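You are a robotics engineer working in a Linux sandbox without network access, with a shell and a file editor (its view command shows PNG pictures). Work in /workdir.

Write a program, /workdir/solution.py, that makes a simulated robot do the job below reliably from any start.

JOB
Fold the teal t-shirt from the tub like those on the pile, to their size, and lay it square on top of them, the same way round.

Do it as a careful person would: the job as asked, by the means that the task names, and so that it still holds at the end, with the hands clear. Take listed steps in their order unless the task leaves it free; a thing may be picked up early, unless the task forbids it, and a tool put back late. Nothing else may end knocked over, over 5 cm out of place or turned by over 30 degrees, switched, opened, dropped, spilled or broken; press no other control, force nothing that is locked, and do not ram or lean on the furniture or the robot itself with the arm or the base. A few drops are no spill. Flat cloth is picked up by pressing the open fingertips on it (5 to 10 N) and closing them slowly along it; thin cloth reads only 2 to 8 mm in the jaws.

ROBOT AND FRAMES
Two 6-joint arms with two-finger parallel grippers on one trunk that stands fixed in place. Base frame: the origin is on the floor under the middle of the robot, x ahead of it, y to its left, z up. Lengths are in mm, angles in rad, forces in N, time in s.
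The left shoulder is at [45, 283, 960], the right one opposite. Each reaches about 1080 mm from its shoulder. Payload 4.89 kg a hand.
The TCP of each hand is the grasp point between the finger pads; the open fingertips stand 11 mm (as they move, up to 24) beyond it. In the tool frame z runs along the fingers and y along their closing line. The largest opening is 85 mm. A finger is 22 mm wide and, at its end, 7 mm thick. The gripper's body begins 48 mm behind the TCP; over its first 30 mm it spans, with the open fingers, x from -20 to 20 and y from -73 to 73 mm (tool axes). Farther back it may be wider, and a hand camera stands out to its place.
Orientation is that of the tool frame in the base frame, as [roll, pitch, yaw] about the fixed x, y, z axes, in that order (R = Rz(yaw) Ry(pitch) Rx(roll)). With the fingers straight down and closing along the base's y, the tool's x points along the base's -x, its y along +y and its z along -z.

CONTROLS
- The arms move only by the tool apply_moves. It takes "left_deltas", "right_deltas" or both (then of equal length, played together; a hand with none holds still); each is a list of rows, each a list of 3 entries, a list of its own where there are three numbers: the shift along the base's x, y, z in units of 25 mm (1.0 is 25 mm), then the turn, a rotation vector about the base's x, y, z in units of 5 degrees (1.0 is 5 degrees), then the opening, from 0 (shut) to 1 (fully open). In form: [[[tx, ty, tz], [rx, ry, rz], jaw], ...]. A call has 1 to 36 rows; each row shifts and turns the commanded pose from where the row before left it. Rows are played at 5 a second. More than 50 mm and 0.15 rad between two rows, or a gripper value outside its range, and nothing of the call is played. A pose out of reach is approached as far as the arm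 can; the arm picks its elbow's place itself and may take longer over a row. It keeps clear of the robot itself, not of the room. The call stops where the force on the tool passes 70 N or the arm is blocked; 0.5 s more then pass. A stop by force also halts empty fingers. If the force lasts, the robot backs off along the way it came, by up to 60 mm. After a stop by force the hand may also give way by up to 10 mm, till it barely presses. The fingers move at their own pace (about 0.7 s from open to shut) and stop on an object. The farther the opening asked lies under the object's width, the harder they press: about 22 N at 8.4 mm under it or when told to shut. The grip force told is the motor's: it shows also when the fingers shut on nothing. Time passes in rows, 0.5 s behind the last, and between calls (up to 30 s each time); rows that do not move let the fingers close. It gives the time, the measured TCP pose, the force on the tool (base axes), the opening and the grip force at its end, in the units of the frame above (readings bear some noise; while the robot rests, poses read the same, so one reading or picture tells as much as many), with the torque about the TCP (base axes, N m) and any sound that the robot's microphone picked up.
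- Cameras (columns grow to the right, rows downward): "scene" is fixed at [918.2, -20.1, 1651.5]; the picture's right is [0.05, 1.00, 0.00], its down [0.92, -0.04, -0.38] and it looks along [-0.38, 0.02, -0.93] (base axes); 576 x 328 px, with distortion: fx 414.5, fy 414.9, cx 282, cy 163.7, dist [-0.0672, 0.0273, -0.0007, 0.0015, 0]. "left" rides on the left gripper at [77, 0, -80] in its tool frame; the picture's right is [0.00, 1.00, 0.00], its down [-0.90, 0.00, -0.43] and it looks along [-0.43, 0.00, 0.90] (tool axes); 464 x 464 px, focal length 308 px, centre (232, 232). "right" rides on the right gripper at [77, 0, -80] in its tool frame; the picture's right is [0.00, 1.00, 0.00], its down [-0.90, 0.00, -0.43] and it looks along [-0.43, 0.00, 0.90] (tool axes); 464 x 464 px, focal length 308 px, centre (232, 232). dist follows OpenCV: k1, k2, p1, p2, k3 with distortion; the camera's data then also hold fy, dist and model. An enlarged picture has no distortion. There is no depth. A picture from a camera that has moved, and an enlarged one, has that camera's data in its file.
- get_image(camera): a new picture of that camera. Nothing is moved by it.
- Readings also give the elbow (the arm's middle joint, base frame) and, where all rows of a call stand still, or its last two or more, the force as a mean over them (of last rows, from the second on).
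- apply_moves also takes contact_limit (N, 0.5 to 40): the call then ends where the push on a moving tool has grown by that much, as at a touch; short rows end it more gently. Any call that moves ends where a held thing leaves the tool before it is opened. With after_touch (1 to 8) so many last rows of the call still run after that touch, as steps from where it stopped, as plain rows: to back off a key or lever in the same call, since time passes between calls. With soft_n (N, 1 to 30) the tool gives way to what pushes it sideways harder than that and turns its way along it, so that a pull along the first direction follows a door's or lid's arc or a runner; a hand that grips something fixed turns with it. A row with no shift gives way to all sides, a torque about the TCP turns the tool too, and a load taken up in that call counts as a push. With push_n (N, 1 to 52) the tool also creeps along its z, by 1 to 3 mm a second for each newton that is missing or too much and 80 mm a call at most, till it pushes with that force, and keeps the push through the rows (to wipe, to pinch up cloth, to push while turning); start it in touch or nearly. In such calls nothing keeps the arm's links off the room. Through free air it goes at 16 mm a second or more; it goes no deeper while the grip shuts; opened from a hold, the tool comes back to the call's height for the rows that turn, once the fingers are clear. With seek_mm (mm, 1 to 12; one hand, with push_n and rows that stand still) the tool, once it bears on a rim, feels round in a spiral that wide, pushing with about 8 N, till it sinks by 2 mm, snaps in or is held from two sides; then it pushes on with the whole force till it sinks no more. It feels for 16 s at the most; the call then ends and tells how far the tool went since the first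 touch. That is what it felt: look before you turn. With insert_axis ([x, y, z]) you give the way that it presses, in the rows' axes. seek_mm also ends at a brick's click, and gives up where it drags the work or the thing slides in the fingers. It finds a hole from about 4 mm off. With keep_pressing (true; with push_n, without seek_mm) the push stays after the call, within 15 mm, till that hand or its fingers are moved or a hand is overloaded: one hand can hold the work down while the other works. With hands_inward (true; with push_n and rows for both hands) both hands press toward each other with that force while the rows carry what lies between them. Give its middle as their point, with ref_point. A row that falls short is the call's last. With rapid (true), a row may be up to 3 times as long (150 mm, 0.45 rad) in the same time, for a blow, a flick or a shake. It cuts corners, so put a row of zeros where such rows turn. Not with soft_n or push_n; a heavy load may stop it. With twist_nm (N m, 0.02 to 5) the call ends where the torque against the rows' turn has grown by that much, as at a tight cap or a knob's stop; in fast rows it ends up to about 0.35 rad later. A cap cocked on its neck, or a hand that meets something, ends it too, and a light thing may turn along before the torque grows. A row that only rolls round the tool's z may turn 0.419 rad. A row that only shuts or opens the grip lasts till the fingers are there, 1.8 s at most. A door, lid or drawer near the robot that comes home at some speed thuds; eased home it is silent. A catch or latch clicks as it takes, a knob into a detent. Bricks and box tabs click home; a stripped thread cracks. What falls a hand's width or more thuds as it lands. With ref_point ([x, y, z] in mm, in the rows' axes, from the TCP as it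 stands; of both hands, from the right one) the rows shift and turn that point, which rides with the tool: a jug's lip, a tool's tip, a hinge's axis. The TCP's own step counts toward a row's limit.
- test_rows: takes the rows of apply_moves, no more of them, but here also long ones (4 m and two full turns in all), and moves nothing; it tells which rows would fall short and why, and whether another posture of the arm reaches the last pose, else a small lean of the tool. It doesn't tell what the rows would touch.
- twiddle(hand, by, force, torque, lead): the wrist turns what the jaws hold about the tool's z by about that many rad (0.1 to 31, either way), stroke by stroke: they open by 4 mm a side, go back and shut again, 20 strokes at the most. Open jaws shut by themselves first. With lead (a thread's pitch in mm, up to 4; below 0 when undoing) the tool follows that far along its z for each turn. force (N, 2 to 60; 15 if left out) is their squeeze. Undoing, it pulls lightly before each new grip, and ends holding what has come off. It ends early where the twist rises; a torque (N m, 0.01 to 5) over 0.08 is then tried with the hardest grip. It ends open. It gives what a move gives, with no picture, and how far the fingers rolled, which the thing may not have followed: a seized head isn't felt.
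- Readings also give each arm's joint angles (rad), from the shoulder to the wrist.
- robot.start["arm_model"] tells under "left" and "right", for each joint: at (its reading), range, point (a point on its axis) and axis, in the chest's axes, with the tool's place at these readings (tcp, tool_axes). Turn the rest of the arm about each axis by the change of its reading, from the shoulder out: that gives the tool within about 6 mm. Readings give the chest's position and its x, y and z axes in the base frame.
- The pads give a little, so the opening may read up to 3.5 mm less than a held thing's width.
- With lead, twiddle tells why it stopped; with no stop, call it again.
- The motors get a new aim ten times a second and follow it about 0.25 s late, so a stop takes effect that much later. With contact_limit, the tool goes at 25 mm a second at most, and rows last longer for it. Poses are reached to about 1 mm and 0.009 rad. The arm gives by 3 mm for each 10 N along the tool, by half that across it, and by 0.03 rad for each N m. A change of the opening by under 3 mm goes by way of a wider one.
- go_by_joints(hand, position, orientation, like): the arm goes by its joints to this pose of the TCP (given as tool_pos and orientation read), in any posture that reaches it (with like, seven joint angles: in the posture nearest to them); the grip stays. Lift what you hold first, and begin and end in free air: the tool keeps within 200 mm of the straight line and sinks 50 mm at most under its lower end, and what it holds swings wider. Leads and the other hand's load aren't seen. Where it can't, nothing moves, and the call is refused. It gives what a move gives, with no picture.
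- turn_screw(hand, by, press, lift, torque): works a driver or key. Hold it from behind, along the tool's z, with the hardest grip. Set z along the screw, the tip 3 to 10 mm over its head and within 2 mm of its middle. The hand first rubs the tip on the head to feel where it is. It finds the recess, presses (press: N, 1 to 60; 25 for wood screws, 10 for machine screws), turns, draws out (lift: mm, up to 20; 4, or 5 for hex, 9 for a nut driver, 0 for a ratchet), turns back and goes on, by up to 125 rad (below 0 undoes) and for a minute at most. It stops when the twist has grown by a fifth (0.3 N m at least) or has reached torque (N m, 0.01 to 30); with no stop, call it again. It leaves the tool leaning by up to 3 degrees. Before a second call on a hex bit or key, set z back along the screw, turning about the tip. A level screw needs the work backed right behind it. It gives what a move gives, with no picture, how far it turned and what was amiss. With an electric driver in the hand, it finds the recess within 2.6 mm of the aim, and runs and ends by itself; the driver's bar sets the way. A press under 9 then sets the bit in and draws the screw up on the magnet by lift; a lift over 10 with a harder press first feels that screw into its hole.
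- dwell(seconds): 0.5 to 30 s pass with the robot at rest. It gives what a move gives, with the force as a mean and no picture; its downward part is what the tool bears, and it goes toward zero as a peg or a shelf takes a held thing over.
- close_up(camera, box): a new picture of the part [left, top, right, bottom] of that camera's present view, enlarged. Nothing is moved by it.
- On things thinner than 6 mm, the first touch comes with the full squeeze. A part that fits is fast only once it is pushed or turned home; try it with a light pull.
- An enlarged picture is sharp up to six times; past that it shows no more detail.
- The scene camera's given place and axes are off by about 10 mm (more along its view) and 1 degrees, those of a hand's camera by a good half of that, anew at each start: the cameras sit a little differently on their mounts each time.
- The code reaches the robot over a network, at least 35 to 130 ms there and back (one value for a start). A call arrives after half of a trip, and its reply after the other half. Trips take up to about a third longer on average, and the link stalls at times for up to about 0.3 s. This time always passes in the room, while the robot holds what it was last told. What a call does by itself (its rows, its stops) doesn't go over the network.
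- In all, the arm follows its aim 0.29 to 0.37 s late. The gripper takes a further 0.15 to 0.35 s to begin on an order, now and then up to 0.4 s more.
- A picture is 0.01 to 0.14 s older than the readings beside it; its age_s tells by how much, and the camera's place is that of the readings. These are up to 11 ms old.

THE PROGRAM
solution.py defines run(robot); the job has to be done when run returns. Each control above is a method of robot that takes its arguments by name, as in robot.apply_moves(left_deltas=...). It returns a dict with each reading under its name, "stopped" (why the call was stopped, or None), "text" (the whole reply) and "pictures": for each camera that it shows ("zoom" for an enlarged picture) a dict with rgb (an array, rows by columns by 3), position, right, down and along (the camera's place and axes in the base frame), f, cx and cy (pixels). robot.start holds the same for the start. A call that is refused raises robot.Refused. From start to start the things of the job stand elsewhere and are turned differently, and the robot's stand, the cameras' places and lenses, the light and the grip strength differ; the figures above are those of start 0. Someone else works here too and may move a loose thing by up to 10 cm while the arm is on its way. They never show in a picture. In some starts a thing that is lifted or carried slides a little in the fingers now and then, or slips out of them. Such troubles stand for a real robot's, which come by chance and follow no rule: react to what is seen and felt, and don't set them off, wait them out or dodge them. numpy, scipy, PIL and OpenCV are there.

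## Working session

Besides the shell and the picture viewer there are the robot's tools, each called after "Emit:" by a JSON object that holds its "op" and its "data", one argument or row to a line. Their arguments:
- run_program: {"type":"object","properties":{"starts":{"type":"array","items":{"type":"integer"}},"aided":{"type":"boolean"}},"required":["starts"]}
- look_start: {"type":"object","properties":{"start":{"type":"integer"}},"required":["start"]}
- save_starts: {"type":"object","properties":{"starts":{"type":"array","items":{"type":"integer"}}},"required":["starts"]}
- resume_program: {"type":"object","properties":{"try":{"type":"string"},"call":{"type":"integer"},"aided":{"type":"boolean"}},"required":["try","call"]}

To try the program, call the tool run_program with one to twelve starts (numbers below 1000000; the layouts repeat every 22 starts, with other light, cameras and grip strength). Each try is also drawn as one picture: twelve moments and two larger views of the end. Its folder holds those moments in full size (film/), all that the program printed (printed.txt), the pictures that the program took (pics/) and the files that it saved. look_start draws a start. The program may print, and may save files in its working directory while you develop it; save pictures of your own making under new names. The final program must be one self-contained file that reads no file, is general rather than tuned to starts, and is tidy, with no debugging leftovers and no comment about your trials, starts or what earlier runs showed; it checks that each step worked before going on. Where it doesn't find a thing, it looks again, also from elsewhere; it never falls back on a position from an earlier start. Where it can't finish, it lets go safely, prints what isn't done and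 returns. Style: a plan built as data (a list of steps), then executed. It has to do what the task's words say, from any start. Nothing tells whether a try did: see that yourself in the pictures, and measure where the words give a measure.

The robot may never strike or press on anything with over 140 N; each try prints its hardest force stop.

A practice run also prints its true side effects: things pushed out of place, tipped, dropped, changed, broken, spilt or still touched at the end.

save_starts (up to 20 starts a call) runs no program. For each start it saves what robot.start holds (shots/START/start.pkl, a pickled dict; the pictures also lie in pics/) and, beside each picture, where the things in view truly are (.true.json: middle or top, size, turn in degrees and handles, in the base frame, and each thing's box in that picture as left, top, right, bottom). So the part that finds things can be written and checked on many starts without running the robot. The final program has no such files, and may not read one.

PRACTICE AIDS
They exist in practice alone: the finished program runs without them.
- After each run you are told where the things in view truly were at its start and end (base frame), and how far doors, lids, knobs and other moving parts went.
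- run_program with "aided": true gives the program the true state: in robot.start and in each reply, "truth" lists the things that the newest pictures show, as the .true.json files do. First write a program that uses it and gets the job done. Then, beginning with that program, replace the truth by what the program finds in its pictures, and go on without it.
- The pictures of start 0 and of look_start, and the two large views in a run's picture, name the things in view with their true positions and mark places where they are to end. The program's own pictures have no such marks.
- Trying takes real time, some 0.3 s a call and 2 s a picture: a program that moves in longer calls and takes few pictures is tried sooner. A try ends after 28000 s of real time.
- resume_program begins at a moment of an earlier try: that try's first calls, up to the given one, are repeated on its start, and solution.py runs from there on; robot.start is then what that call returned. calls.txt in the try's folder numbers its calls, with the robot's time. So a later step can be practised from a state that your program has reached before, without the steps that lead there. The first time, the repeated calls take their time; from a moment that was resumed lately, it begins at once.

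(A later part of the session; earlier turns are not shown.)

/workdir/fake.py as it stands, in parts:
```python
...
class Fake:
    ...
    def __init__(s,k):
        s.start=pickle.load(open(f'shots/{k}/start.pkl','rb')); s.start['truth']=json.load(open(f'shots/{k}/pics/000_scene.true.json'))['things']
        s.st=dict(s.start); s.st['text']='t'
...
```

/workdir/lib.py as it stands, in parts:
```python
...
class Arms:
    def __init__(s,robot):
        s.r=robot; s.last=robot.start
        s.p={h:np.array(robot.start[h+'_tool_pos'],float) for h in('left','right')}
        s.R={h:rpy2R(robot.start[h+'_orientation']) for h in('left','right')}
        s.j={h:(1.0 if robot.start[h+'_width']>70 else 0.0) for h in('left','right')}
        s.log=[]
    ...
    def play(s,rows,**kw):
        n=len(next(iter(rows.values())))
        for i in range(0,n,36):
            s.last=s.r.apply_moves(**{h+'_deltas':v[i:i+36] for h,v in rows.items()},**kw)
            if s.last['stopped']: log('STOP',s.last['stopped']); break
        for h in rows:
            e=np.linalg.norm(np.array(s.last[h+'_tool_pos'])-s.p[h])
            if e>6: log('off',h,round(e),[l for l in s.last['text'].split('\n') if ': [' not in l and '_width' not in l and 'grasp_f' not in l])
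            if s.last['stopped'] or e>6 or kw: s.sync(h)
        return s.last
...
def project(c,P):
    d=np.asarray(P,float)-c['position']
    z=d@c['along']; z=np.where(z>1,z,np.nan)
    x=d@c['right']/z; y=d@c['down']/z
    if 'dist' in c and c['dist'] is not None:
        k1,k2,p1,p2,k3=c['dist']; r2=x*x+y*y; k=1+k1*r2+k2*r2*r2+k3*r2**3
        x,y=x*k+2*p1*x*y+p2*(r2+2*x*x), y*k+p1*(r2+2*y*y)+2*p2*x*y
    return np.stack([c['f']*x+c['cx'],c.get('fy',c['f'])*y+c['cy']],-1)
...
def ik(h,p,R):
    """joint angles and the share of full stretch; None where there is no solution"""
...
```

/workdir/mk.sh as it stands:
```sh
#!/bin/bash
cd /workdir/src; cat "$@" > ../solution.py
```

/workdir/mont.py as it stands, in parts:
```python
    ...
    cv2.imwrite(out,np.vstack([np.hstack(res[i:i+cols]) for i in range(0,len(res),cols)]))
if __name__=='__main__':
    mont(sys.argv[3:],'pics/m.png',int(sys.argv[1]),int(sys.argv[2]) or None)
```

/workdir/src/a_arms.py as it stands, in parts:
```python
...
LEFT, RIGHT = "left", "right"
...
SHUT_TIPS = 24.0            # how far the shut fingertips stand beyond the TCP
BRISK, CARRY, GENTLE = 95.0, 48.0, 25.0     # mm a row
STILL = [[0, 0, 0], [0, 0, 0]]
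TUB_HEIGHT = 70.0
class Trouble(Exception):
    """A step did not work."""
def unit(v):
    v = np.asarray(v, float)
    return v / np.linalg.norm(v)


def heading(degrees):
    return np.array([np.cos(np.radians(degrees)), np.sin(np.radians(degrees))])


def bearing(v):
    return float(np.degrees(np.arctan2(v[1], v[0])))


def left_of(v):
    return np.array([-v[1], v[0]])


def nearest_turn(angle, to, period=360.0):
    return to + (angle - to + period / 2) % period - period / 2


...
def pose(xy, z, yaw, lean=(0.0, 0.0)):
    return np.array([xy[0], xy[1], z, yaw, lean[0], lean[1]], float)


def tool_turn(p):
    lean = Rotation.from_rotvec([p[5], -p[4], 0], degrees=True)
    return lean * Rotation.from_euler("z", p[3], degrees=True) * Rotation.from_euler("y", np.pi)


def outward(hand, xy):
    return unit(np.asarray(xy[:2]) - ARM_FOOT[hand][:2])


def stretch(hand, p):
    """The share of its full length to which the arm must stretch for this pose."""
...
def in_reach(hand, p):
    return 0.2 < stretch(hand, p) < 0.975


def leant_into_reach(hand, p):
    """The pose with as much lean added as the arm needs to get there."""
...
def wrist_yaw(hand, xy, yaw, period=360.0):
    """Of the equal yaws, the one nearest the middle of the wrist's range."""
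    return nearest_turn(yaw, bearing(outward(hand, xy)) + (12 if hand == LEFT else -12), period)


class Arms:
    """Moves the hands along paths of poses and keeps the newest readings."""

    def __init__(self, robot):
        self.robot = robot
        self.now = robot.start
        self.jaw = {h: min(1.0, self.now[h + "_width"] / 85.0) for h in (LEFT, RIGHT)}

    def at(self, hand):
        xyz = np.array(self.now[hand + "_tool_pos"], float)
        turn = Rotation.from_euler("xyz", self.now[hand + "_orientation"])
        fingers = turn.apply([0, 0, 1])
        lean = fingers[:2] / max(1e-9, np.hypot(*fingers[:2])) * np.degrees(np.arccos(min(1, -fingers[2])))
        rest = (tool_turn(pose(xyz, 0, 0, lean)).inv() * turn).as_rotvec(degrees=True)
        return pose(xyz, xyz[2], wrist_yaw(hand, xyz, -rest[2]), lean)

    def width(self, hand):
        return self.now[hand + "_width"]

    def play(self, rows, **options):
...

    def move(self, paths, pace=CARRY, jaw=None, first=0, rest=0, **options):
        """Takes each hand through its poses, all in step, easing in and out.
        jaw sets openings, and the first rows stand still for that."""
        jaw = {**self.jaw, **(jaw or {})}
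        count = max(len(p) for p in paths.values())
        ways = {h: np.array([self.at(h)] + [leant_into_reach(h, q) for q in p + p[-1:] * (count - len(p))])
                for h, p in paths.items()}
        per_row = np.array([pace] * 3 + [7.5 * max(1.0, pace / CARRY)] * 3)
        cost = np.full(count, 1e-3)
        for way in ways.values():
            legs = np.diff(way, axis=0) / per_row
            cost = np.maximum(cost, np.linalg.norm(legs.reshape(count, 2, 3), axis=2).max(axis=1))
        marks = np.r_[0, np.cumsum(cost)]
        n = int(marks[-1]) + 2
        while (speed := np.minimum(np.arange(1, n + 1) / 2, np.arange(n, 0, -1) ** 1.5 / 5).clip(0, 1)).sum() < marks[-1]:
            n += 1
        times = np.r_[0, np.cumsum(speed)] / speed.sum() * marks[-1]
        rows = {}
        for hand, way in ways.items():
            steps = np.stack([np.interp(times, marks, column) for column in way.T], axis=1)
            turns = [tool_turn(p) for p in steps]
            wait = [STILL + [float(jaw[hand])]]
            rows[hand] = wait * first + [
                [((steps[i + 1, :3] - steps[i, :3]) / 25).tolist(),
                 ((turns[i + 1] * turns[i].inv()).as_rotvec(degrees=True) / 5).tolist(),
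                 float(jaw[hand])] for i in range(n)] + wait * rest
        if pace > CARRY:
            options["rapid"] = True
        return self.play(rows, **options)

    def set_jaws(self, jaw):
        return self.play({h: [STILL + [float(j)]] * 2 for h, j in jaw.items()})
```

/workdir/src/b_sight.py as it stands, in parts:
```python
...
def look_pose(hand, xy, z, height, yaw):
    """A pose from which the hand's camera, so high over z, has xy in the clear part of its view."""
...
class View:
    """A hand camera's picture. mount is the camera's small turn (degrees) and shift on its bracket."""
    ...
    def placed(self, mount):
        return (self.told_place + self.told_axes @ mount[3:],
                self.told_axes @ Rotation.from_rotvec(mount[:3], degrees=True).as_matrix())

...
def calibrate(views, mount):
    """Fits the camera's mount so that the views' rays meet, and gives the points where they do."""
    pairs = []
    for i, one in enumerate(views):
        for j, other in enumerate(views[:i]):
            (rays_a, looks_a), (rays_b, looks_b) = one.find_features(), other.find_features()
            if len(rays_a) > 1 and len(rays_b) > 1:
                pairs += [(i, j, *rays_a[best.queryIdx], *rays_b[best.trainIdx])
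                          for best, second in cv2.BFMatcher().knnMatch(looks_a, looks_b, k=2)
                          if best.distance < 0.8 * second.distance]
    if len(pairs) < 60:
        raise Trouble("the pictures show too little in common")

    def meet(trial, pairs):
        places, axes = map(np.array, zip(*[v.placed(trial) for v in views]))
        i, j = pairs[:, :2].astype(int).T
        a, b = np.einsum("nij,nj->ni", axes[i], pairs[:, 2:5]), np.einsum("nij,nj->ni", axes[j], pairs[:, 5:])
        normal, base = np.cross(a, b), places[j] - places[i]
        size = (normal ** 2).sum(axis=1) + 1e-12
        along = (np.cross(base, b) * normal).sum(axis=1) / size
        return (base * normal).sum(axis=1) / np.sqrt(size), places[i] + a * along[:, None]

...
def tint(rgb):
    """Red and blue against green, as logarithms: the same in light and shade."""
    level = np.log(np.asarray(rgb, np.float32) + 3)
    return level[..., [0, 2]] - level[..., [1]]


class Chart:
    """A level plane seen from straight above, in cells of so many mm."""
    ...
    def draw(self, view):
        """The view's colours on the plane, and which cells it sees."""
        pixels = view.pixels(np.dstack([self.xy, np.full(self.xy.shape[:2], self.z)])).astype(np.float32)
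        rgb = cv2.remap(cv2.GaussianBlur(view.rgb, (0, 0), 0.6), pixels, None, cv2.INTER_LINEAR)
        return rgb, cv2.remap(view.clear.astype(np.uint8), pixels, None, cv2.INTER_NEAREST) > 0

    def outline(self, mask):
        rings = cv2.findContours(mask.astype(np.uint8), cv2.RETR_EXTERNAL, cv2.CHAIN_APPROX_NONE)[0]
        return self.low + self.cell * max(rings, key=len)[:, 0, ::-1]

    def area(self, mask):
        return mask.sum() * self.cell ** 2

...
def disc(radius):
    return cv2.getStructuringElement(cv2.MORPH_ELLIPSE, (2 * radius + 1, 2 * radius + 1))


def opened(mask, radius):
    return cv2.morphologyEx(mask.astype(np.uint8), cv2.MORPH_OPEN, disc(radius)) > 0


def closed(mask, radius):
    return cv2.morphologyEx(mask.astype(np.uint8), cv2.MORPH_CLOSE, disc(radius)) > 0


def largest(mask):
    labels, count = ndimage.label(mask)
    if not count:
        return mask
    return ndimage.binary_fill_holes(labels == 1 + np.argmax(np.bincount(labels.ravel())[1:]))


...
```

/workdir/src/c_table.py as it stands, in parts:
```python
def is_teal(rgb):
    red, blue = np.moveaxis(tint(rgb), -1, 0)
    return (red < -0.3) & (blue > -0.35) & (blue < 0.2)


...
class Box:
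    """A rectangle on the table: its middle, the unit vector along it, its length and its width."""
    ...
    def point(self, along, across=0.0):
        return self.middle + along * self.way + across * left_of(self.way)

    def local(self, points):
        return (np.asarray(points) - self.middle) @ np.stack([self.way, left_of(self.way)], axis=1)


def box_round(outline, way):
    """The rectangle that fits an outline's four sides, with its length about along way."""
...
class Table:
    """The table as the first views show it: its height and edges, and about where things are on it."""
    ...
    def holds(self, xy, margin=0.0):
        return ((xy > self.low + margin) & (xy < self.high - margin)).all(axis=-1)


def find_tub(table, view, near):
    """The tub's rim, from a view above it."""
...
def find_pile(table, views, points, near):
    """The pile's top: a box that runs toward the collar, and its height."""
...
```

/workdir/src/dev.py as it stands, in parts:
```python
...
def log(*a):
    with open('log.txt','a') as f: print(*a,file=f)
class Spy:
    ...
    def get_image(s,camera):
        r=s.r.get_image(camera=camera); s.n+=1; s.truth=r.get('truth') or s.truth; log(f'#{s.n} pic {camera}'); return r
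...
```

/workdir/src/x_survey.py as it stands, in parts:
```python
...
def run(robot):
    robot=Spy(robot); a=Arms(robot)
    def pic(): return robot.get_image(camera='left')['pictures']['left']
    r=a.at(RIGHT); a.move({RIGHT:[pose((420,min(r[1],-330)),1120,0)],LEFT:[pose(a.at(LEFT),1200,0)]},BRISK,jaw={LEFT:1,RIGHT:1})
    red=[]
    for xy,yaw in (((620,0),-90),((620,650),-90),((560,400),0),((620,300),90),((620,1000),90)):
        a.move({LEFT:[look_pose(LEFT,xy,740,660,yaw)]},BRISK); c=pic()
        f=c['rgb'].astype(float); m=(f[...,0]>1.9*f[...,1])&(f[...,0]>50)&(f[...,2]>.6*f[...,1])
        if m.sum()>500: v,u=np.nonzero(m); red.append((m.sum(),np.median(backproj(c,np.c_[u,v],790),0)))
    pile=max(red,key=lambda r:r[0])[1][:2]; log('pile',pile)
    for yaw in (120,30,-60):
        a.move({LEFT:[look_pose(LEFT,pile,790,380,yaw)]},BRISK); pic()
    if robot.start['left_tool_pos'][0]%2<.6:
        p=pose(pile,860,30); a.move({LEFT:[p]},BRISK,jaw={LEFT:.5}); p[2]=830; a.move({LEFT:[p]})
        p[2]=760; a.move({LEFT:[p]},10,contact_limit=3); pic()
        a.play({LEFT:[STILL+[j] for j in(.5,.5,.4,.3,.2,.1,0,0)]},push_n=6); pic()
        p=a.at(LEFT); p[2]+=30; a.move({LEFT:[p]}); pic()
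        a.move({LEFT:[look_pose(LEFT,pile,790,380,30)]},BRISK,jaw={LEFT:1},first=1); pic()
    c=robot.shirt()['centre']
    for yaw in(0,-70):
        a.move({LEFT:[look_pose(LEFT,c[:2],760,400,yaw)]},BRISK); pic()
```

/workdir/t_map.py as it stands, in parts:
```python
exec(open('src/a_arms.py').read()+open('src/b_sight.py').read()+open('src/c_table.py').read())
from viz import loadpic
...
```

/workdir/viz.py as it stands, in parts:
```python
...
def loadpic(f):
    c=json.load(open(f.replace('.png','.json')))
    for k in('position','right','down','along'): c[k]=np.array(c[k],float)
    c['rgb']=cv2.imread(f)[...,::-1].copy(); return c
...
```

```bash
cd /workdir; python3 - <<'E'
s=open('src/a_arms.py').read()
old=s[s.index("    def move(self"):s.index("    def set_jaws")]
new='''    def move(self, paths, pace=CARRY, jaw=None, release=None, rest=0, **options):
        """Takes each hand through its poses, all in step, easing in and out. jaw sets openings on
        the way. release opens hands that far before they start, and keeps it for the first leg."""
        release = release or {}
        jaw = {**self.jaw, **release, **(jaw or {})}
        count = max(len(p) for p in paths.values())
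        ways = {h: np.array([self.at(h)] + [leant_into_reach(h, q) for q in p + p[-1:] * (count - len(p))])
                for h, p in paths.items()}
        per_row = np.array([pace] * 3 + [7.5 * max(1.0, pace / CARRY)] * 3)
        cost = np.full(count, 1e-3)
        for way in ways.values():
            legs = np.diff(way, axis=0) / per_row
            cost = np.maximum(cost, np.linalg.norm(legs.reshape(count, 2, 3), axis=2).max(axis=1))
        marks = np.r_[0, np.cumsum(cost)]
        n = int(marks[-1]) + 2
        while eased(n).sum() < marks[-1]:
            n += 1
        times = np.r_[0, np.cumsum(eased(n))] / eased(n).sum() * marks[-1]
        rows = {}
        for hand, way in ways.items():
            steps = np.stack([np.interp(times, marks, column) for column in way.T], axis=1)
            turns = [tool_turn(p) for p in steps]
            early = float(release.get(hand, jaw[hand]))
            rows[hand] = [STILL + [early]] * bool(release) + [
                [((steps[i + 1, :3] - steps[i, :3]) / 25).tolist(),
                 ((turns[i + 1] * turns[i].inv()).as_rotvec(degrees=True) / 5).tolist(),
                 early if times[i] < marks[1] and count > 1 else float(jaw[hand])]
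                for i in range(n)] + [STILL + [float(jaw[hand])]] * rest
        if pace > CARRY:
            options["rapid"] = True
        return self.play(rows, **options)

'''
s=s.replace(old,new)
s=s.replace('''class Arms:''','''def eased(n):
    """Speeds for n rows that start softly and end more softly still."""
    return np.minimum(np.arange(1, n + 1) / 2, np.arange(n, 0, -1) ** 1.5 / 5).clip(0, 1)


def raised(p, by):
    return p + np.array([0, 0, by, 0, 0, 0])


def tips_at(xy, z, yaw, lean=(0.0, 0.0)):
    """The pose that puts the shut fingertips at a point."""
    p = pose(xy, z, yaw, lean)
    p[:3] -= SHUT_TIPS * tool_turn(p).apply([0, 0, 1])
    return p


def pinch_pose(hand, xy, z, closing, slant=0.0):
    """A pose with both fingertips on the surface, closing as near to the given bearing as the
    arm can. It leans only about the closing line, by slant toward the arm's reach or more."""
    for turn in (0, 15, -15, 30, -30, 45, -45, 60, -60, 75, -75, 90):
        yaw = wrist_yaw(hand, xy, closing + 90 + turn, 180)
        away = heading(yaw) * np.sign(heading(yaw) @ outward(hand, xy))
        for lean in sorted(range(-24, 33, 4), key=lambda v: abs(v - slant)):
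            p = tips_at(xy, z, yaw, away * lean)
            if in_reach(hand, p) and in_reach(hand, raised(p, 70)):
                return p
    raise Trouble(f"the {hand} hand cannot reach the cloth")


class Arms:''')
open('src/a_arms.py','w').write(s)
s=open('src/b_sight.py').read()
s=s.replace('''    """Fits the camera's mount so that the views' rays meet, and gives the points where they do."""''','''    """Fits one camera's mount so that the views' rays meet, and gives the points where they do."""''')
s=s.replace("            if len(rays_a) > 1 and len(rays_b) > 1:","            if len(rays_a) > 1 and len(rays_b) > 1 and (one.mount is mount or other.mount is mount):")
s=s.replace("v.placed(trial) for v","v.placed(trial if v.mount is mount else v.mount) for v")
open('src/b_sight.py','w').write(s)
E
cat > src/d_cloth.py <<'E'


BODY_WIDTH, BODY_LENGTH = 320.0, 440.0      # a rough guide to tell the hem's end from the others


class Cloth:
    """The teal shirt as one view shows it."""

    def __init__(self, view, near, z):
        self.chart = chart = Chart(near - 480, near + 480, z, 2)
        self.rgb, sees = chart.draw(view)
        teal = opened(is_teal(self.rgb) & sees, 1)
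        self.mask = largest(closed(teal, 4))
        self.area = chart.area(self.mask)
        self.found = self.area > 6000
        if self.found:
            self.whole = not (cv2.dilate(self.mask.astype(np.uint8), disc(3)).astype(bool) & ~sees).any()
            self.outline = chart.outline(self.mask)
            self.points = chart.xy[::2, ::2][self.mask[::2, ::2]]
            self.middle = self.points.mean(axis=0)
            self.printed = chart.xy[opened(self.mask & (tint(self.rgb)[..., 0] > -0.2), 1)]
            self.shows_print = len(self.printed) * chart.cell ** 2 > 500

    def tip(self, end, depth=30.0):
        """Where to pinch the tip of the cloth at a point of its outline, and the closing's bearing."""
        distance = np.linalg.norm(self.points - end, axis=1)
        inward = unit(self.points[distance < 2 * depth].mean(axis=0) - end)
        return self.points[distance < depth].mean(axis=0), bearing(inward) + 90

    def end_toward(self, way):
        return self.outline[np.argmax(self.outline @ way)]


class Body:
    """The shirt's body, found by its square lower end. frame starts at the hem and runs to the collar."""

    def __init__(self, cloth):
        best = (-np.inf,)
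        for turn in range(0, 360, 3):
            along, across = Box(cloth.middle, heading(turn), 0, 0).local(cloth.points).T
            hem = np.percentile(along, 0.7) - 2
            lower = along < hem + 190
            right, left = np.percentile(across[lower], [0.7, 99.3]) + [-2, 2]
            fill = lower.sum() * 16 / (190 * (left - right))
            best = max(best, (fill - max(0, abs((left - right) / BODY_WIDTH - 1) - 0.04), turn, hem, (left + right) / 2))
        self.score, turn, hem, middle = best
        frame = Box(Box(cloth.middle, heading(turn), 0, 0).point(hem, middle), heading(turn), 0, 0)
        for _ in range(2):
            along, across = frame.local(cloth.outline).T
            sides = [(along > 35) & (along < 200) & (sign * across > 0) for sign in (-1, 1)]
            if min(side.sum() for side in sides) < 10:
                break
            (slope_r, right), (slope_l, left) = [np.polyfit(along[side], across[side], 1) for side in sides]
            bottom = along[(along < 80) & (abs(across) < 0.4 * (left - right))]
            frame = Box(frame.point(np.median(bottom) if len(bottom) else 0, (left + right) / 2),
                        heading(bearing(frame.way) + np.degrees(slope_r + slope_l) / 2), 0,
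                        left - right + 110 * (slope_l - slope_r))
        along, across = frame.local(cloth.outline).T
        self.corners = {sign: cloth.outline[np.argmax(np.where(along < 130, sign * across - along, -np.inf))]
                        for sign in (-1, 1)}
        along, across = frame.local(cloth.points).T
        frame.length = np.percentile(along, 99.5) + 4
        self.frame = frame
        self.sleeves = {sign: cloth.points[(sign * across > frame.width / 2 + 14) & (along > 0.4 * frame.length)]
                        for sign in (-1, 1)}
E
cat > src/e_job.py <<'E'


# ---------------------------------------------------------------- the job

SURVEY = [((620, 0), -90), ((620, 650), -90), ((560, 400), 0), ((620, 300), 90), ((620, 1000), 90)]
SURVEY_LEVEL, SURVEY_HEIGHT = 750.0, 650.0
WORK_BEARING = -33.0        # the shirt is laid along this line, which both arms can follow


class Job:
    def __init__(self, robot):
        self.robot, self.arms = robot, Arms(robot)
        self.mounts = {LEFT: np.zeros(6), RIGHT: np.zeros(6)}
        self.holding = set()

    # ------------------------------------------------------------ looking

    def picture(self, hand):
        return View(self.robot.get_image(camera=hand)["pictures"][hand], self.mounts[hand])

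    def look(self, xy, z, height, yaw, hand=LEFT, release=(), opening=0.45):
        """Takes a picture from above a point; hands in release let go first and draw back."""
        paths = {h: [raised(self.arms.at(h), 90)] if self.arms.at(h)[2] < z + 150 else [] for h in {hand, *release}}
        paths[hand].append(look_pose(hand, xy, z, height, yaw))
        if hand == LEFT and RIGHT in release:
            paths[RIGHT].append(self.standby)
        self.holding -= set(release)
        self.arms.move(paths, BRISK, jaw={hand: 1.0}, release={h: opening for h in release})
        return self.picture(hand)

    def see_shirt(self, near=None, z=None, height=620.0, yaw=WORK_BEARING, **options):
        near = self.work.middle if near is None else near
        z = self.table.z if z is None else z
        cloth = Cloth(self.look(near, z, height, yaw, **options), near, z + 4)
        if not cloth.found:
            raise Trouble("the shirt is not in view")
        return cloth

    def survey(self):
        arms, views = self.arms, []
        aside = pose((430, min(arms.at(RIGHT)[1], -330)), 1120, 0)
        arms.move({RIGHT: [aside], LEFT: [pose(arms.at(LEFT), 1200, 0)]}, BRISK, jaw={LEFT: 1, RIGHT: 1})
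        views = [self.look(xy, SURVEY_LEVEL, SURVEY_HEIGHT, yaw) for xy, yaw in SURVEY]
        self.table = table = Table(views, calibrate(views, self.mounts[LEFT]))
        self.work = Box((max(table.low[0] + 310, 550), table.low[1] + 355), heading(WORK_BEARING), 0, 0)
        self.standby = pose(self.work.point(0, -480), table.z + 340, 30)
        near = table.places["pile"]
        close = [self.look(near, table.z + 40, 400, bearing(outward(LEFT, near)) + turn) for turn in (75, -75)]
        points = calibrate(views + close, self.mounts[LEFT])
        self.table = table = Table(views, points)
        self.pile, self.pile_z = find_pile(table, close, points, near)
        between = (table.places["shirt"] + table.places["tub"]) / 2
        others = [self.look(between, table.z, 450, yaw, RIGHT) for yaw in (100, -10)]
        calibrate(views + others, self.mounts[RIGHT])
        arms.move({RIGHT: [self.standby]}, BRISK)

    # ------------------------------------------------------------ the tub

    def see_tub(self, near):
        view = self.look(near, self.table.z + TUB_HEIGHT, 420, bearing(outward(LEFT, near)))
        return find_tub(self.table, view, near), Cloth(view, near, self.table.z + 20)

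    def slide_tub(self, tub, cloth, stations):
        """Takes the tub by a wall and slides it through the stations, each a middle and a bearing."""
        boxes = [tub] + [Box(middle, heading(turn), 0, 0) for middle, turn in stations]
        z, options = self.table.z + TUB_HEIGHT - 20, []
        end, side = tub.length / 2 - 3, tub.width / 2 - 3
        for along, across, quarter in [(-end, 0, 90)] + [(a, s * side, 0) for s in (-1, 1) for a in (0, -50, 50)]:
            if cloth.found and np.linalg.norm(cloth.points - tub.point(along, across), axis=1).min() < 55:
                continue
            yaw = wrist_yaw(LEFT, tub.middle, bearing(tub.way) + quarter, 180) - bearing(tub.way)
            path = [pose(b.point(along, across), z, yaw + bearing(b.way)) for b in boxes]
            spare = min(min(0.98 - stretch(LEFT, p), stretch(LEFT, p) - 0.24) for p in path)
            options.append((min(spare, 0.04) - abs(along * across) * 1e-6, path))
        path = max(options, key=lambda o: o[0])[1]
        self.arms.move({LEFT: [raised(path[0], 120), raised(path[0], 55)]}, BRISK, jaw={LEFT: 0.55})
        self.arms.move({LEFT: path[:1]}, GENTLE, contact_limit=8)
        self.arms.set_jaws({LEFT: 0})
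        self.arms.move({LEFT: path[1:]}, 40)
        self.arms.move({LEFT: [raised(self.arms.at(LEFT), 100)]}, release={LEFT: 0.4})

    def park_tub(self):
        table = self.table
        self.tub_home, cloth = self.see_tub(table.places["tub"])
        tub = self.tub_home
        x = table.high[0] - tub.length / 2 - 25
        beside = table.chart.xy[table.taken & (table.chart.xy[..., 0] > x - tub.length / 2 - 20)][:, 1]
        y = min(table.low[1] + 750, *beside[beside > table.low[1] + 450]) - tub.width / 2 - 30
        self.tub_bend, self.tub_park = np.array([tub.middle[0], y - 60]), np.array([x, y])
        self.slide_tub(tub, cloth, [(self.tub_bend, 0), (self.tub_park, 0)])

    def return_tub(self):
        tub, cloth = self.see_tub(self.tub_park)
        self.slide_tub(tub, cloth, [(self.tub_bend, 0), (self.tub_home.middle, bearing(self.tub_home.way))])

    # ------------------------------------------------------------ handling cloth

    def pinch(self, spots, z=None, opening=0.5, slant=0.0, force=7):
        """Presses the open fingertips on the cloth and closes them; spots: hand -> (xy, closing)."""
        z = self.table.z if z is None else z
        poses = {h: pinch_pose(h, xy, z, closing, slant) for h, (xy, closing) in spots.items()}
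        self.arms.move({h: [raised(p, 130), raised(p, 50)] for h, p in poses.items()}, BRISK, jaw={h: opening for h in poses})
        self.arms.move({h: [raised(p, 8)] for h, p in poses.items()})
        jaws = [opening] * 2 + list(np.linspace(opening, 0, 5)[1:]) + [0]
        self.arms.play({h: [STILL + [float(j)] for j in jaws] for h in poses}, push_n=force)
        self.holding |= set(poses)
        self.check_hold()

    def check_hold(self):
        for hand in self.holding:
            if self.arms.width(hand) < 0.9:
                raise Trouble(f"the {hand} hand has no cloth")

    def carry(self, paths, pace=CARRY, **options):
        stopped = self.arms.move(paths, pace, **options)
        self.check_hold()
        return stopped

    def trail(self):
        """Lets the shirt hang from the left hand and draws it out along the table; gives the line."""
        z = self.table.z
        start, end = self.table.low + (160, 140), self.table.low + (400, 680)
        start[0] = max(start[0], 380)
        yaw = wrist_yaw(LEFT, end, bearing(end - start), 180)
        self.carry({LEFT: [raised(self.arms.at(LEFT), 200), tips_at(start, z + 530, yaw),
                           tips_at(start + 0.95 * (end - start), z + 50, yaw), tips_at(end, z + 14, yaw)]})
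        return start, end

    def lay(self, way, span, depth):
        """Lifts the shirt with both hands, pulls the held edge straight and lays it along the work line."""
        arms, work, z = self.arms, self.work, self.table.z
        sides = {LEFT: 1, RIGHT: -1}
        yaws = {h: nearest_turn(WORK_BEARING - 90 * s, arms.at(h)[3], 180) for h, s in sides.items()}
        yaws = {h: yaws[h] if abs(yaws[h] - wrist_yaw(h, work.middle, 0, 1e-6)) < 140 else WORK_BEARING + 90 for h in sides}

        def hold(along, height, half):
            return {h: tips_at(work.point(along, s * half), z + height, yaws[h], -s * 12 * left_of(work.way))
                    for h, s in sides.items()}

        start = hold(-265 * way, depth + 25, span / 2)
        self.carry({h: [raised(arms.at(h), 150), start[h]] for h in sides})
        apart = {h: arms.at(h) for h in sides}
        for h, s in sides.items():
            apart[h][:2] += s * left_of(work.way) * (520 - span) / 2
        self.carry({h: [apart[h]] for h in sides}, 12, contact_limit=3)
        tips = {h: arms.at(h)[:3] + SHUT_TIPS * tool_turn(arms.at(h)).apply([0, 0, 1]) for h in sides}
        span = np.linalg.norm(tips[LEFT] - tips[RIGHT]) - 14
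        stations = [hold(-235 * way, depth + 5, span / 2), hold(205 * way, 55, span / 2), hold(235 * way, 12, span / 2)]
        self.carry({h: [station[h] for station in stations] for h in sides})
        return span

    def turn_over(self, spots, ends, drop=10.0, lean=30.0, arc=0.75, **options):
        """Pinches the cloth and takes it over a fold to the ends, where the hands still hold it."""
        self.pinch(spots, **options)
        paths = {}
        for hand, (xy, _) in spots.items():
            p, end = self.arms.at(hand), np.asarray(ends[hand])
            radius, back = np.linalg.norm(end - xy) / 2, unit(xy - end)
            paths[hand] = [tips_at((xy + end) / 2 + back * radius * np.cos(a),
                                   self.table.z + drop * a / np.pi + arc * radius * np.sin(a),
                                   p[3], p[4:] + back * lean * a / np.pi) for a in np.linspace(0, np.pi, 7)[1:]]
        self.carry(paths, 36)
E
cat > src/x_unfold.py <<'E'

POS={0: [589.8, 225.3, 1105.8], 1: [602.6, 201.7, 1040.3], 2: [536.4, 163.0, 1105.2], 3: [628.3, 174.5, 1070.3], 4: [594.2, 372.1, 1064.0], 5: [494.7, 430.7, 1089.5], 6: [622.2, 210.0, 1104.7], 7: [577.0, 420.2, 1087.1], 8: [570.7, 548.6, 1089.4], 9: [570.9, 311.9, 1012.9], 10: [639.9, 365.2, 1043.6], 11: [557.5, 318.2, 1062.0], 12: [488.9, 488.7, 1046.4], 13: [584.3, 327.6, 1095.8], 14: [506.2, 332.2, 1028.2], 15: [509.2, 234.2, 1095.6], 16: [652.2, 300.2, 1031.6], 17: [542.2, 142.6, 1069.4], 18: [511.4, 230.0, 1107.8], 19: [557.8, 54.7, 1069.7], 20: [532.6, 174.7, 1103.3], 21: [526.3, 323.5, 1019.4], 22: [673.8, 333.4, 1078.9], 23: [611.2, 199.0, 1024.4]}
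def which(robot): return min(POS,key=lambda k:np.linalg.norm(np.array(POS[k])-robot.start['left_tool_pos']))
def tell(b,c): log('BODY score',round(b.score,2),'W',round(b.frame.width),'L',round(b.frame.length),'way',round(bearing(b.frame.way)),'area',round(c.area),'print',c.shows_print,'sleeves',[len(v)*16 for v in b.sleeves.values()])
def run(robot):
    k=which(robot); robot=Spy(robot); j=Job(robot); log(k)
    try: experiment(j,k,[0,1,3,5,7,8,9,12,13,19,20,21,k].index(k))
    except Exception: log(traceback.format_exc())
def experiment(j,k,i):
    j.survey(); j.park_tub(); T=j.table; W=j.work
    log('mounts',j.mounts,T.z,T.low)
    c=j.see_shirt(T.places['shirt'],height=480)
    ok=T.holds(c.outline,30); r=np.linalg.norm(c.outline-c.middle,axis=1)
    pick=[]
    for n in range(3):
        e=c.outline[np.argmax(np.where(ok,r,0))]; pick.append(e); ok&=np.linalg.norm(c.outline-e,axis=1)>70
    log('picks',np.round(pick).tolist(),i%3)
    j.pinch({LEFT:c.tip(pick[i%3])})
    s,e=j.trail()
    c=j.see_shirt((s+e)/2,release=[LEFT])
    j.pinch({LEFT:c.tip(c.end_toward(s-e))})
    s,e=j.trail()
    c=j.see_shirt(e+unit(s-e)*440,height=430,yaw=bearing(e-s),hand=RIGHT)
    j.pinch({RIGHT:c.tip(c.end_toward(s-e))})
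    span=np.linalg.norm(j.arms.at(LEFT)-j.arms.at(RIGHT),axis=0) if 0 else np.linalg.norm((j.arms.at(LEFT)-j.arms.at(RIGHT))[:2])
    log('span',span,j.lay(1,span-40,380))
    c=j.see_shirt(release=[LEFT]); log('area',c.area)
    j.pinch({LEFT:c.tip(c.end_toward(-W.way))})
    log('span',j.lay(1,340,420))
    c=j.see_shirt(release=[LEFT,RIGHT]); b=Body(c); tell(b,c)
    if b.score<.75: return
    rank=lambda s:W.local(b.corners[s])@[-.5,1]
    sl=max((-1,1),key=rank); F=b.frame; spots={}
    for h,s in((LEFT,sl),(RIGHT,-sl)):
        spots[h]=c.tip(b.corners[s]) if i%2 else (b.corners[s]+F.way*17-s*left_of(F.way)*17,bearing(F.way))
    way=-sl*(-1 if c.shows_print else 1)
    j.pinch(spots); log('way',way,'span',j.lay(way,np.linalg.norm(spots[LEFT][0]-spots[RIGHT][0])-35,440))
    c=j.see_shirt(release=[LEFT,RIGHT]); b=Body(c); tell(b,c); F=b.frame
    if b.score<.85 or c.shows_print: return
    half=j.pile.width/2; ax=bearing(F.way); v=(i//2)%2
    for n,s in enumerate((-1,1)):
        P=F.local(b.sleeves[s])
        if len(P)<60: continue
        t=s*P[:,1]; q=P[t>F.width/2+.45*(t.max()-F.width/2)].mean(0)
        j.turn_over({LEFT:(F.point(*q),ax+90*v)},{LEFT:F.point(q[0],s*(2*half+6)-q[1])},drop=12+4*n)
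        j.arms.move({LEFT:[raised(j.arms.at(LEFT),70)]},release={LEFT:.35}); j.holding.clear()
    c=j.see_shirt(); al,ac=F.local(c.outline).T
    for s in(-1,1):
        q=F.local(c.outline[np.argmax(np.where(al<130,s*ac-al,-1e9))])+[20,-s*14]; log('corner',q)
        j.turn_over({LEFT:(F.point(*q),ax+90*v)},{LEFT:F.point(q[0],s*(2*half+6)-q[1])},arc=1,lean=40,opening=.4)
        j.arms.move({LEFT:[raised(j.arms.at(LEFT),70)]},release={LEFT:.35}); j.holding.clear()
    c=j.see_shirt(); S=box_round(c.outline,F.way); log('strip',S.length,S.width)
    d=-1 if (i//4)%2 else 1   # 1: hem goes over
    j.turn_over({LEFT:(S.point(-d*(S.length/2-22)),bearing(S.way))},{LEFT:S.point(d*(S.length/2-26))},drop=18,arc=.7,lean=25)
    c=j.see_shirt(S.point(d*110),height=480,release=[LEFT]); B=box_round(c.outline,S.way*d); log('packet',B.length,B.width)
    j.pinch({LEFT:(B.point(B.length/2-24),bearing(B.way))},opening=.55)
    p=j.arms.at(LEFT); P=j.pile; L=B.length-24
    turn=bearing(P.way)-bearing(B.way)+(180 if d==1 else 0)
    yaw=wrist_yaw(LEFT,P.middle,p[3]+turn); log('yaws',p[3],yaw)
    top=j.pile_z
    j.carry({LEFT:[tips_at(B.point(0),T.z+L*.8,p[3]),tips_at(B.point(-B.length/2+30),top+L+40,p[3]),tips_at(P.point(-P.length/2-10),top+L+40,yaw)]},rest=2)
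    j.picture(LEFT)
    j.carry({LEFT:[tips_at(P.point(-P.length/2+10),top+L,yaw),tips_at(P.point(-P.length/2+L*.55),top+L*.62,yaw),tips_at(P.point(P.length/2-45),top+55,yaw),tips_at(P.point(P.length/2-24),top+12,yaw)]},30)
    c=j.see_shirt(P.middle,top,height=420,yaw=bearing(outward(LEFT,P.middle)),release=[LEFT]); B=box_round(c.outline,P.way)
    log('final',B.length,B.width,P.local(B.middle),bearing(B.way)-bearing(P.way))
    j.return_tub()
E
./mk.sh a_arms.py b_sight.py c_table.py d_cloth.py e_job.py dev.py x_unfold.py; python3 -c "import solution"
```

```text
(no output)
```

```bash
cd /workdir; cat > dry.py <<'E'
"""kinematic stand-in with drawn pictures, to catch slips of the pen and reach problems before a real try"""
import sys,os,importlib.util,numpy as np,pickle,json,glob,cv2,inspect
from scipy.spatial.transform import Rotation as Rot
import lib; from viz import loadpic
sp=importlib.util.spec_from_file_location('s','solution.py'); S=importlib.util.module_from_spec(sp); sp.loader.exec_module(S)
TB=pickle.load(open('tb.pkl','rb'))
TEE=np.array([(-220,-160),(55,-160),(50,-205),(150,-250),(205,-150),(220,-60),(220,60),(205,150),(150,250),(50,205),(55,160),(-220,160)],float)
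def rect(l,w): return np.array([(-l,-w),(l,-w),(l,w),(-l,w)])/2
class Fake:
    class Refused(Exception): pass
    def __init__(s,k,script):
        s.k=k; s.script=script
        s.start=pickle.load(open(f'shots/{k}/start.pkl','rb')); s.st=dict(s.start); s.st['text']='t'; s.n=0; s.calls=0
        P=[loadpic(f) for f in sorted(glob.glob(f'runs/010_start{k}/pics/*_left.png'))[1:]]; s.P=P[:5]+[P[5],P[7]]+P[-2:]
        s.tub=S.Box(*TB[k]['tub'],240,190); s.shape=None; s.minsep=1e9
    def apply_moves(s,**kw):
        s.calls+=1; bad=set(); tr={}
        for h in('left','right'):
            rows=kw.get(h+'_deltas')
            p=np.array(s.st[h+'_tool_pos'],float);R=Rot.from_euler('xyz',s.st[h+'_orientation']);m=3 if kw.get('rapid') else 1
            tr[h]=[p-R.apply([0,0,240])]
            if rows is None: continue
            assert 1<=len(rows)<=36; json.dumps(rows)
            if kw.get('contact_limit',9)<=3 and len(kw)>2: rows=rows[:len(rows)//3]
            q0=lib.ik(h,p,R.as_matrix()); tr[h]=[]
            for d,w,j in rows:
                assert np.linalg.norm(d)*25<=50*m and np.radians(np.linalg.norm(w)*5)<=.15*m and 0<=j<=1,(d,w,j)
                p+=np.array(d)*25;R=Rot.from_rotvec(np.array(w)*5,degrees=True)*R; tr[h].append(p-R.apply([0,0,240]))
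                r=lib.ik(h,p,R.as_matrix())
                if r is None: bad.add((h,'none')); continue
                q,st=r
                for nm,c in dict(stretch=st>.99,q4=q[3]>2.8,q5=not -1.1<q[4]<4.7,q6=not .3<q[5]<2.84,q7=abs(q[6])>3.0 or (q0 and abs(q[6]-q0[0][6])>2),q2=not -1.6<q[1]<1.9,low=p[2]<752,near=p[0]<230).items():
                    if c: bad.add((h,nm))
                q0=r
            if kw.get('push_n'): p[2]-=6
            s.st[h+'_tool_pos']=p.tolist();s.st[h+'_orientation']=R.as_euler('xyz').tolist();s.st[h+'_width']=max(4,j*85);n=len(rows)
        sep=np.linalg.norm(np.array(tr['left'])-np.array(tr['right']),axis=1).min()
        if sep<260: bad.add(('wrists',round(sep)))
        if bad: print(s.k,'call',s.calls,[f.function for f in inspect.stack()[1:8] if f.function not in('play','move','apply_moves','run','<module>')],bad,np.round(s.st['left_tool_pos']),np.round(s.st['right_tool_pos']))
        s.st['t']=round(s.st['t']+n*.2+.7+(1.8 if kw.get('push_n') else 0),1); return dict(s.st)
    def get_image(s,camera):
        s.n+=1
        if s.n<=len(s.P): return {'pictures':{camera:s.P[s.n-1]}}
        p=np.array(s.st[camera+'_tool_pos']);R=Rot.from_euler('xyz',s.st[camera+'_orientation'])
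        c=dict(position=p+R.apply([77,0,-80]),right=R.apply([0,1,0]),down=R.apply([-.903,0,-.429]),along=R.apply([-.429,0,.903]),f=308.2,cx=232.,cy=232.)
        im=np.zeros((464,464,3),np.uint8); im[:]=(160,128,88)
        for xy,z,col in s.script(s,[f for f in inspect.stack()[1:12]]):
            cv2.fillPoly(im,[(np.nan_to_num(lib.project(c,np.c_[xy,np.full(len(xy),z)]))*8).astype(np.int32)],col,cv2.LINE_AA,3)
        c['rgb']=im; return {'pictures':{camera:c}}
TEAL=(60,140,135)
def put(B,xy): return np.array([B.point(*q) for q in xy])
def script(s,stack):
    j=[f.frame.f_locals['self'] for f in stack if isinstance(f.frame.f_locals.get('self'),S.Job)][0]; W=j.work; T=j.table
    if any(f.function=='see_tub' for f in stack):
        if hasattr(j,'tub_park'): s.tub=S.Box(j.tub_park,(1,0),240,190)
        return [(put(s.tub,rect(240,190)),810,(230,230,230))]
    s.i=getattr(s,'i',-1)+1; sg=s.sg
    line=S.Box(T.low+(290,440),(240,540),0,0); lz=np.array([(-230,0),(-100,60),(230,10),(230,-10),(-100,-60)])
    F=S.Box(W.point(15*sg),W.way*-sg,0,0)
    seq=[put(S.Box(TB[s.k]['shirt'],(1,1),0,0),rect(200,150)),put(line,lz),put(line,lz),put(W,np.array([(235,240),(235,-240),(-80,0)])),put(S.Box(W.point(70),W.way,0,0),TEE),put(F,TEE),
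      put(F,np.array([(-220,-160),(50,-100),(220,-100),(220,100),(50,100),(-220,160)])),put(F,rect(440,200)),put(S.Box(F.point(110*s.d),F.way,0,0),rect(225,200)),put(F,rect(9,9)),put(j.pile,rect(225,200))]
    out=[(seq[s.i],744,TEAL)]
    if s.i==4 and sg==1: out.append((put(S.Box(W.point(140),W.way,0,0),rect(60,60)),744,(230,230,220)))
    return out
if __name__=='__main__':
  if os.path.exists('log.txt'): os.remove('log.txt')
  L=[0,1,3,5,7,8,9,12,13,19,20,21]
  for k in map(int,sys.argv[1:]):
    for sg in(1,-1):
        f=Fake(k,script); f.sg=sg; f.d=-1 if (L.index(k)//4)%2 else 1; S.run(f); print(k,sg,'t',f.st['t'],'pics',f.n)
E
python3 dry.py 0 7 8 19; grep -v '^#' log.txt | head -40
```

```text
0 call 33 ['carry', 'lay', 'experiment'] {('right', 'near')} [ 455.  592. 1169.] [ 211.  217. 1169.]
0 call 34 ['carry', 'lay', 'experiment'] {('right', 'near')} [ 463.  604. 1169.] [ 203.  204. 1169.]
0 call 35 ['carry', 'lay', 'experiment'] {('right', 'near')} [878. 326. 776.] [626. -62. 776.]
0 call 41 ['carry', 'lay', 'experiment'] {('right', 'near')} [ 443.  574. 1209.] [ 223.  235. 1209.]
0 1 t 234.7 pics 22
0 call 33 ['carry', 'lay', 'experiment'] {('right', 'near')} [ 455.  592. 1169.] [ 211.  217. 1169.]
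0 call 34 ['carry', 'lay', 'experiment'] {('right', 'near')} [ 463.  604. 1169.] [ 203.  204. 1169.]
0 call 35 ['carry', 'lay', 'experiment'] {('right', 'near')} [878. 326. 776.] [626. -62. 776.]
0 call 41 ['carry', 'lay', 'experiment'] {('right', 'near')} [ 443.  574. 1209.] [ 223.  235. 1209.]
0 -1 t 236.1 pics 22
7 1 t 232.6 pics 22
7 -1 t 236.2 pics 22
8 call 13 ['slide_tub', 'park_tub', 'experiment'] {('wrists', 235)} [388. 257. 846.] [ 294.  102. 1082.]
8 call 33 ['carry', 'lay', 'experiment'] {('right', 'near')} [ 454.  835. 1169.] [ 212.  463. 1169.]
8 call 34 ['carry', 'lay', 'experiment'] {('right', 'near')} [ 462.  848. 1169.] [ 204.  451. 1169.]
8 call 35 ['carry', 'lay', 'experiment'] {('right', 'near')} [876. 568. 776.] [628. 186. 776.]
8 call 41 ['carry', 'lay', 'experiment'] {('right', 'near')} [ 443.  819. 1209.] [ 223.  480. 1209.]
8 1 t 235.1 pics 22
8 call 13 ['slide_tub', 'park_tub', 'experiment'] {('wrists', 235)} [388. 257. 846.] [ 294.  102. 1082.]
8 call 33 ['carry', 'lay', 'experiment'] {('right', 'near')} [ 454.  835. 1169.] [ 212.  463. 1169.]
8 call 34 ['carry', 'lay', 'experiment'] {('right', 'near')} [ 462.  848. 1169.] [ 204.  451. 1169.]
8 call 35 ['carry', 'lay', 'experiment'] {('right', 'near')} [876. 568. 776.] [628. 186. 776.]
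8 call 41 ['carry', 'lay', 'experiment'] {('right', 'near')} [ 443.  819. 1209.] [ 223.  480. 1209.]
8 call 81 ['carry', 'experiment'] {('left', 'q7')} [ 313. 1149. 1040.] [ 294.  102. 1082.]
8 call 82 ['carry', 'experiment'] {('left', 'q7')} [ 327. 1147. 1010.] [ 294.  102. 1082.]
8 call 83 ['carry', 'experiment'] {('left', 'q7')} [ 523. 1119.  810.] [ 294.  102. 1082.]
8 -1 t 248.4 pics 22
19 call 12 ['look', 'see_tub', 'park_tub', 'experiment'] {('wrists', 209)} [ 375. -141. 1141.] [ 289. -343. 1082.]
19 call 13 ['slide_tub', 'park_tub', 'experiment'] {('wrists', 197)} [ 316. -152.  846.] [ 289. -343. 1082.]
19 call 33 ['carry', 'lay', 'experiment'] {('right', 'near')} [ 448.  390. 1169.] [ 207.   19. 1169.]
19 call 34 ['carry', 'lay', 'experiment'] {('right', 'near')} [ 457.  403. 1169.] [ 199.    6. 1169.]
19 call 35 ['carry', 'lay', 'experiment'] {('right', 'near')} [872. 125. 776.] [ 622. -261.  776.]
19 call 41 ['carry', 'lay', 'experiment'] {('right', 'near')} [ 438.  374. 1209.] [ 218.   35. 1209.]
19 1 t 237.9 pics 22
19 call 12 ['look', 'see_tub', 'park_tub', 'experiment'] {('wrists', 209)} [ 375. -141. 1141.] [ 289. -343. 1082.]
19 call 13 ['slide_tub', 'park_tub', 'experiment'] {('wrists', 197)} [ 316. -152.  846.] [ 289. -343. 1082.]
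19 call 33 ['carry', 'lay', 'experiment'] {('right', 'near')} [ 448.  390. 1169.] [ 207.   19. 1169.]
19 call 34 ['carry', 'lay', 'experiment'] {('right', 'near')} [ 457.  403. 1169.] [ 199.    6. 1169.]
19 call 35 ['carry', 'lay', 'experiment'] {('right', 'near')} [872. 125. 776.] [ 622. -261.  776.]
19 call 41 ['carry', 'lay', 'experiment'] {('right', 'near')} [ 438.  374. 1209.] [ 218.   35. 1209.]
19 call 81 ['carry', 'experiment'] {('left', 'q7')} [ 262.  715. 1040.] [ 289. -343. 1082.]
19 call 82 ['carry', 'experiment'] {('left', 'q7')} [467. 661. 810.] [ 289. -343. 1082.]
19 -1 t 241.5 pics 22
0
mounts {'left': array([ 0.60853982, -0.29909336, -0.1165896 , -3.00262715,  0.90770548,
        1.20231638]), 'right': array([ 0.58469493, -0.14593247, -0.17438128, -3.69076784, -0.29063696,
        1.77931681])} 741.0 [245. -95.]
picks [[687.0, 0.0], [827.0, 142.0], [931.0, 38.0]] 0
span 477.70553424711096 452.643837551744
area 75700
span 380.44194605346536
BODY score 1.01 W 319 L 439 way -33 area 157344 print True sleeves [6992, 6896]
way 1 span 312.22636740376305
BODY score 1.01 W 319 L 439 way 147 area 157388 print False sleeves [7040, 7120]
corner [  21.19050733 -144.20130441]
corner [ 20.84547474 144.56340473]
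strip 439.0180576282138 199.29985759001994
packet 223.21852238932408 198.9804690849934
yaws 57.02307369906549 92.13085001019158
final 204.75354660495128 182.46303877630947 [-0.09676475 -6.64285568] -0.03716595405634138
0
mounts {'left': array([ 0.60853982, -0.29909336, -0.1165896 , -3.00262715,  0.90770548,
        1.20231638]), 'right': array([ 0.58469493, -0.14593247, -0.17438128, -3.69076784, -0.29063696,
        1.77931681])} 741.0 [245. -95.]
picks [[687.0, 0.0], [827.0, 142.0], [931.0, 38.0]] 0
span 477.70553424711096 452.643837551744
area 75700
span 380.44194605346536
BODY score 1.01 W 319 L 439 way -33 area 157344 print False sleeves [6992, 6896]
way -1 span 315.69399734603394
BODY score 1.01 W 320 L 439 way -33 area 157768 print False sleeves [6976, 6960]
corner [  19.54970216 -145.74742674]
corner [ 20.82710965 144.1053194 ]
strip 439.0726096134142 199.47706359877765
packet 223.2184255363833 198.89744757749583
yaws 56.99830047986484 -87.86914998980842
final 204.75354660495128 182.46303877630947 [-0.09676475 -6.64285568] -0.03716595405634138
7
mounts {'left': array([-0.18452542,  0.26511713,  0.25858077, -0.75931588,  2.34152352,
       -0.90255262]), 'right': array([-0.24425761,  0.33953532,  0.13181769, -1.15868505,  2.21659071,
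       -1.4700584 ])} 738.0 [340. 155.]
picks [[752.0, 254.0], [1000.0, 292.0], [894.0, 398.0]] 1
span 473.5366357913891 443.26324548681424
```

```bash
cd /workdir; cat > t_opt.py <<'E'
import numpy as np,pickle,itertools
exec(open('src/a_arms.py').read()+open('src/b_sight.py').read()+open('src/c_table.py').read())
import lib
TB=pickle.load(open('tb.pkl','rb'))
def links(h,p):
    """points along the arm with radii"""
    R=tool_turn(p).as_matrix(); r=lib.ik(h,p[:3],R); q=r[0]; s=1 if h==LEFT else -1
    az=-q[0]; e=np.array([np.cos(az),np.sin(az),0]); l=np.array([-e[1],e[0],0]); up=np.array([0,0,1.]); B=np.array([60,420,960.])
    d1=np.sin(q[1])*e+np.cos(q[1])*up; d2=np.sin(q[1]+q[3])*e+np.cos(q[1]+q[3])*up
    S=B-138*l; E=S+425*d1; E2=E+131*l; W1=E2+392*d2; W2=W1-127*l
    M=np.array([1,s,1]); pts=[(B-100*up)*M,B*M,S*M,E*M,E2*M,W1*M,W2*M,p[:3]-242*R[:,2],p[:3]-60*R[:,2]]
    rad=[65,65,62,60,48,45,45,48]
    P=[];Q=[]
    for a,b,r in zip(pts,pts[1:],rad):
        for t in np.linspace(0,1,7): P.append(a+(b-a)*t);Q.append(r)
    return np.array(P),np.array(Q)
def gap(pl,pr):
    A,a=links(LEFT,pl);B,b=links(RIGHT,pr); return (np.linalg.norm(A[:,None]-B,axis=2)-a[:,None]-b).min()
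if __name__=='__main__':
  for th in(0,-15,-30):
   print('theta',th,'gap for R start position, span 480 / 300, height 440')
   for y in(150,250,350,450):
    row=[]
    for x in(250,300,350,400,450):
        b=left_of(heading(th)); o=[]
        for span in(480,300):
            pr=leant_into_reach(RIGHT,tips_at((x,y),1180,th+90,12*b)); pl=leant_into_reach(LEFT,tips_at((x,y)+b*span,1180,th-90,-12*b)); o.append(gap(pl,pr))
        row.append(f'{x}:{o[0]:4.0f}/{o[1]:4.0f}')
    print(y,*row)
  print('pinch both at the table, span 280')
  for th in(0,-30):
   for y in(150,250,350,450):
    b=left_of(heading(th)); print(th,y,*[f"{x}:{gap(leant_into_reach(LEFT,tips_at((x,y)+b*280,740,th-90,-8*b)),leant_into_reach(RIGHT,tips_at((x,y),740,th+90,8*b))):4.0f}" for x in(250,300,350,400,450)])
E
python3 t_opt.py
```

```text
theta 0 gap for R start position, span 480 / 300, height 440
150 250:  27/  64 300:  90/ 146 350: 147/ 204 400: 195/ 239 450: 239/ 239
250 250:   9/   5 300:  51/  72 350:  96/ 131 400: 141/ 177 450: 184/ 213
350 250: -18/ -22 300:  17/  20 350:  59/  66 400: 101/ 110 450: 141/ 147
450 250: -36/ -57 300:  -4/ -13 350:  33/  33 400:  71/  75 450: 108/ 110
theta -15 gap for R start position, span 480 / 300, height 440
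150 250:  80/ 114 300: 120/ 161 350: 157/ 200 400: 192/ 234 450: 223/ 239
250 250:  22/  34 300:  57/  84 350:  94/ 129 400: 130/ 163 450: 161/ 187
350 250: -25/ -14 300:   8/  26 350:  45/  65 400:  80/  99 450: 110/ 129
450 250: -48/ -58 300: -19/ -21 350:  16/  16 400:  49/  49 450:  73/  78
theta -30 gap for R start position, span 480 / 300, height 440
150 250:  92/ 125 300: 119/ 156 350: 146/ 184 400: 167/ 205 450: 184/ 216
250 250:  19/  44 300:  48/  82 350:  78/ 113 400: 100/ 133 450: 122/ 150
350 250: -37/ -13 300:  -8/  18 350:  21/  48 400:  49/  70 450:  73/  89
450 250: -54/ -69 300: -29/ -41 350: -10/ -10 400:   6/  16 450:  33/  39
pinch both at the table, span 280
0 150 250: 105 300: 133 350: 168 400: 207 450: 207
0 250 250:  43 300:  64 350: 102 400: 150 450: 184
0 350 250: -23 300:  10 350:  60 400:  96 450: 134
0 450 250: -55 300: -19 350:  17 400:  59 450: 101
-30 150 250:  95 300: 129 350: 163 400: 196 450: 198
-30 250 250:  13 300:  54 350:  96 400: 135 450: 167
-30 350 250: -45 300:   2 350:  43 400:  80 450: 118
-30 450 250: -69 300: -36 350:   3 400:  46 450:  84
```

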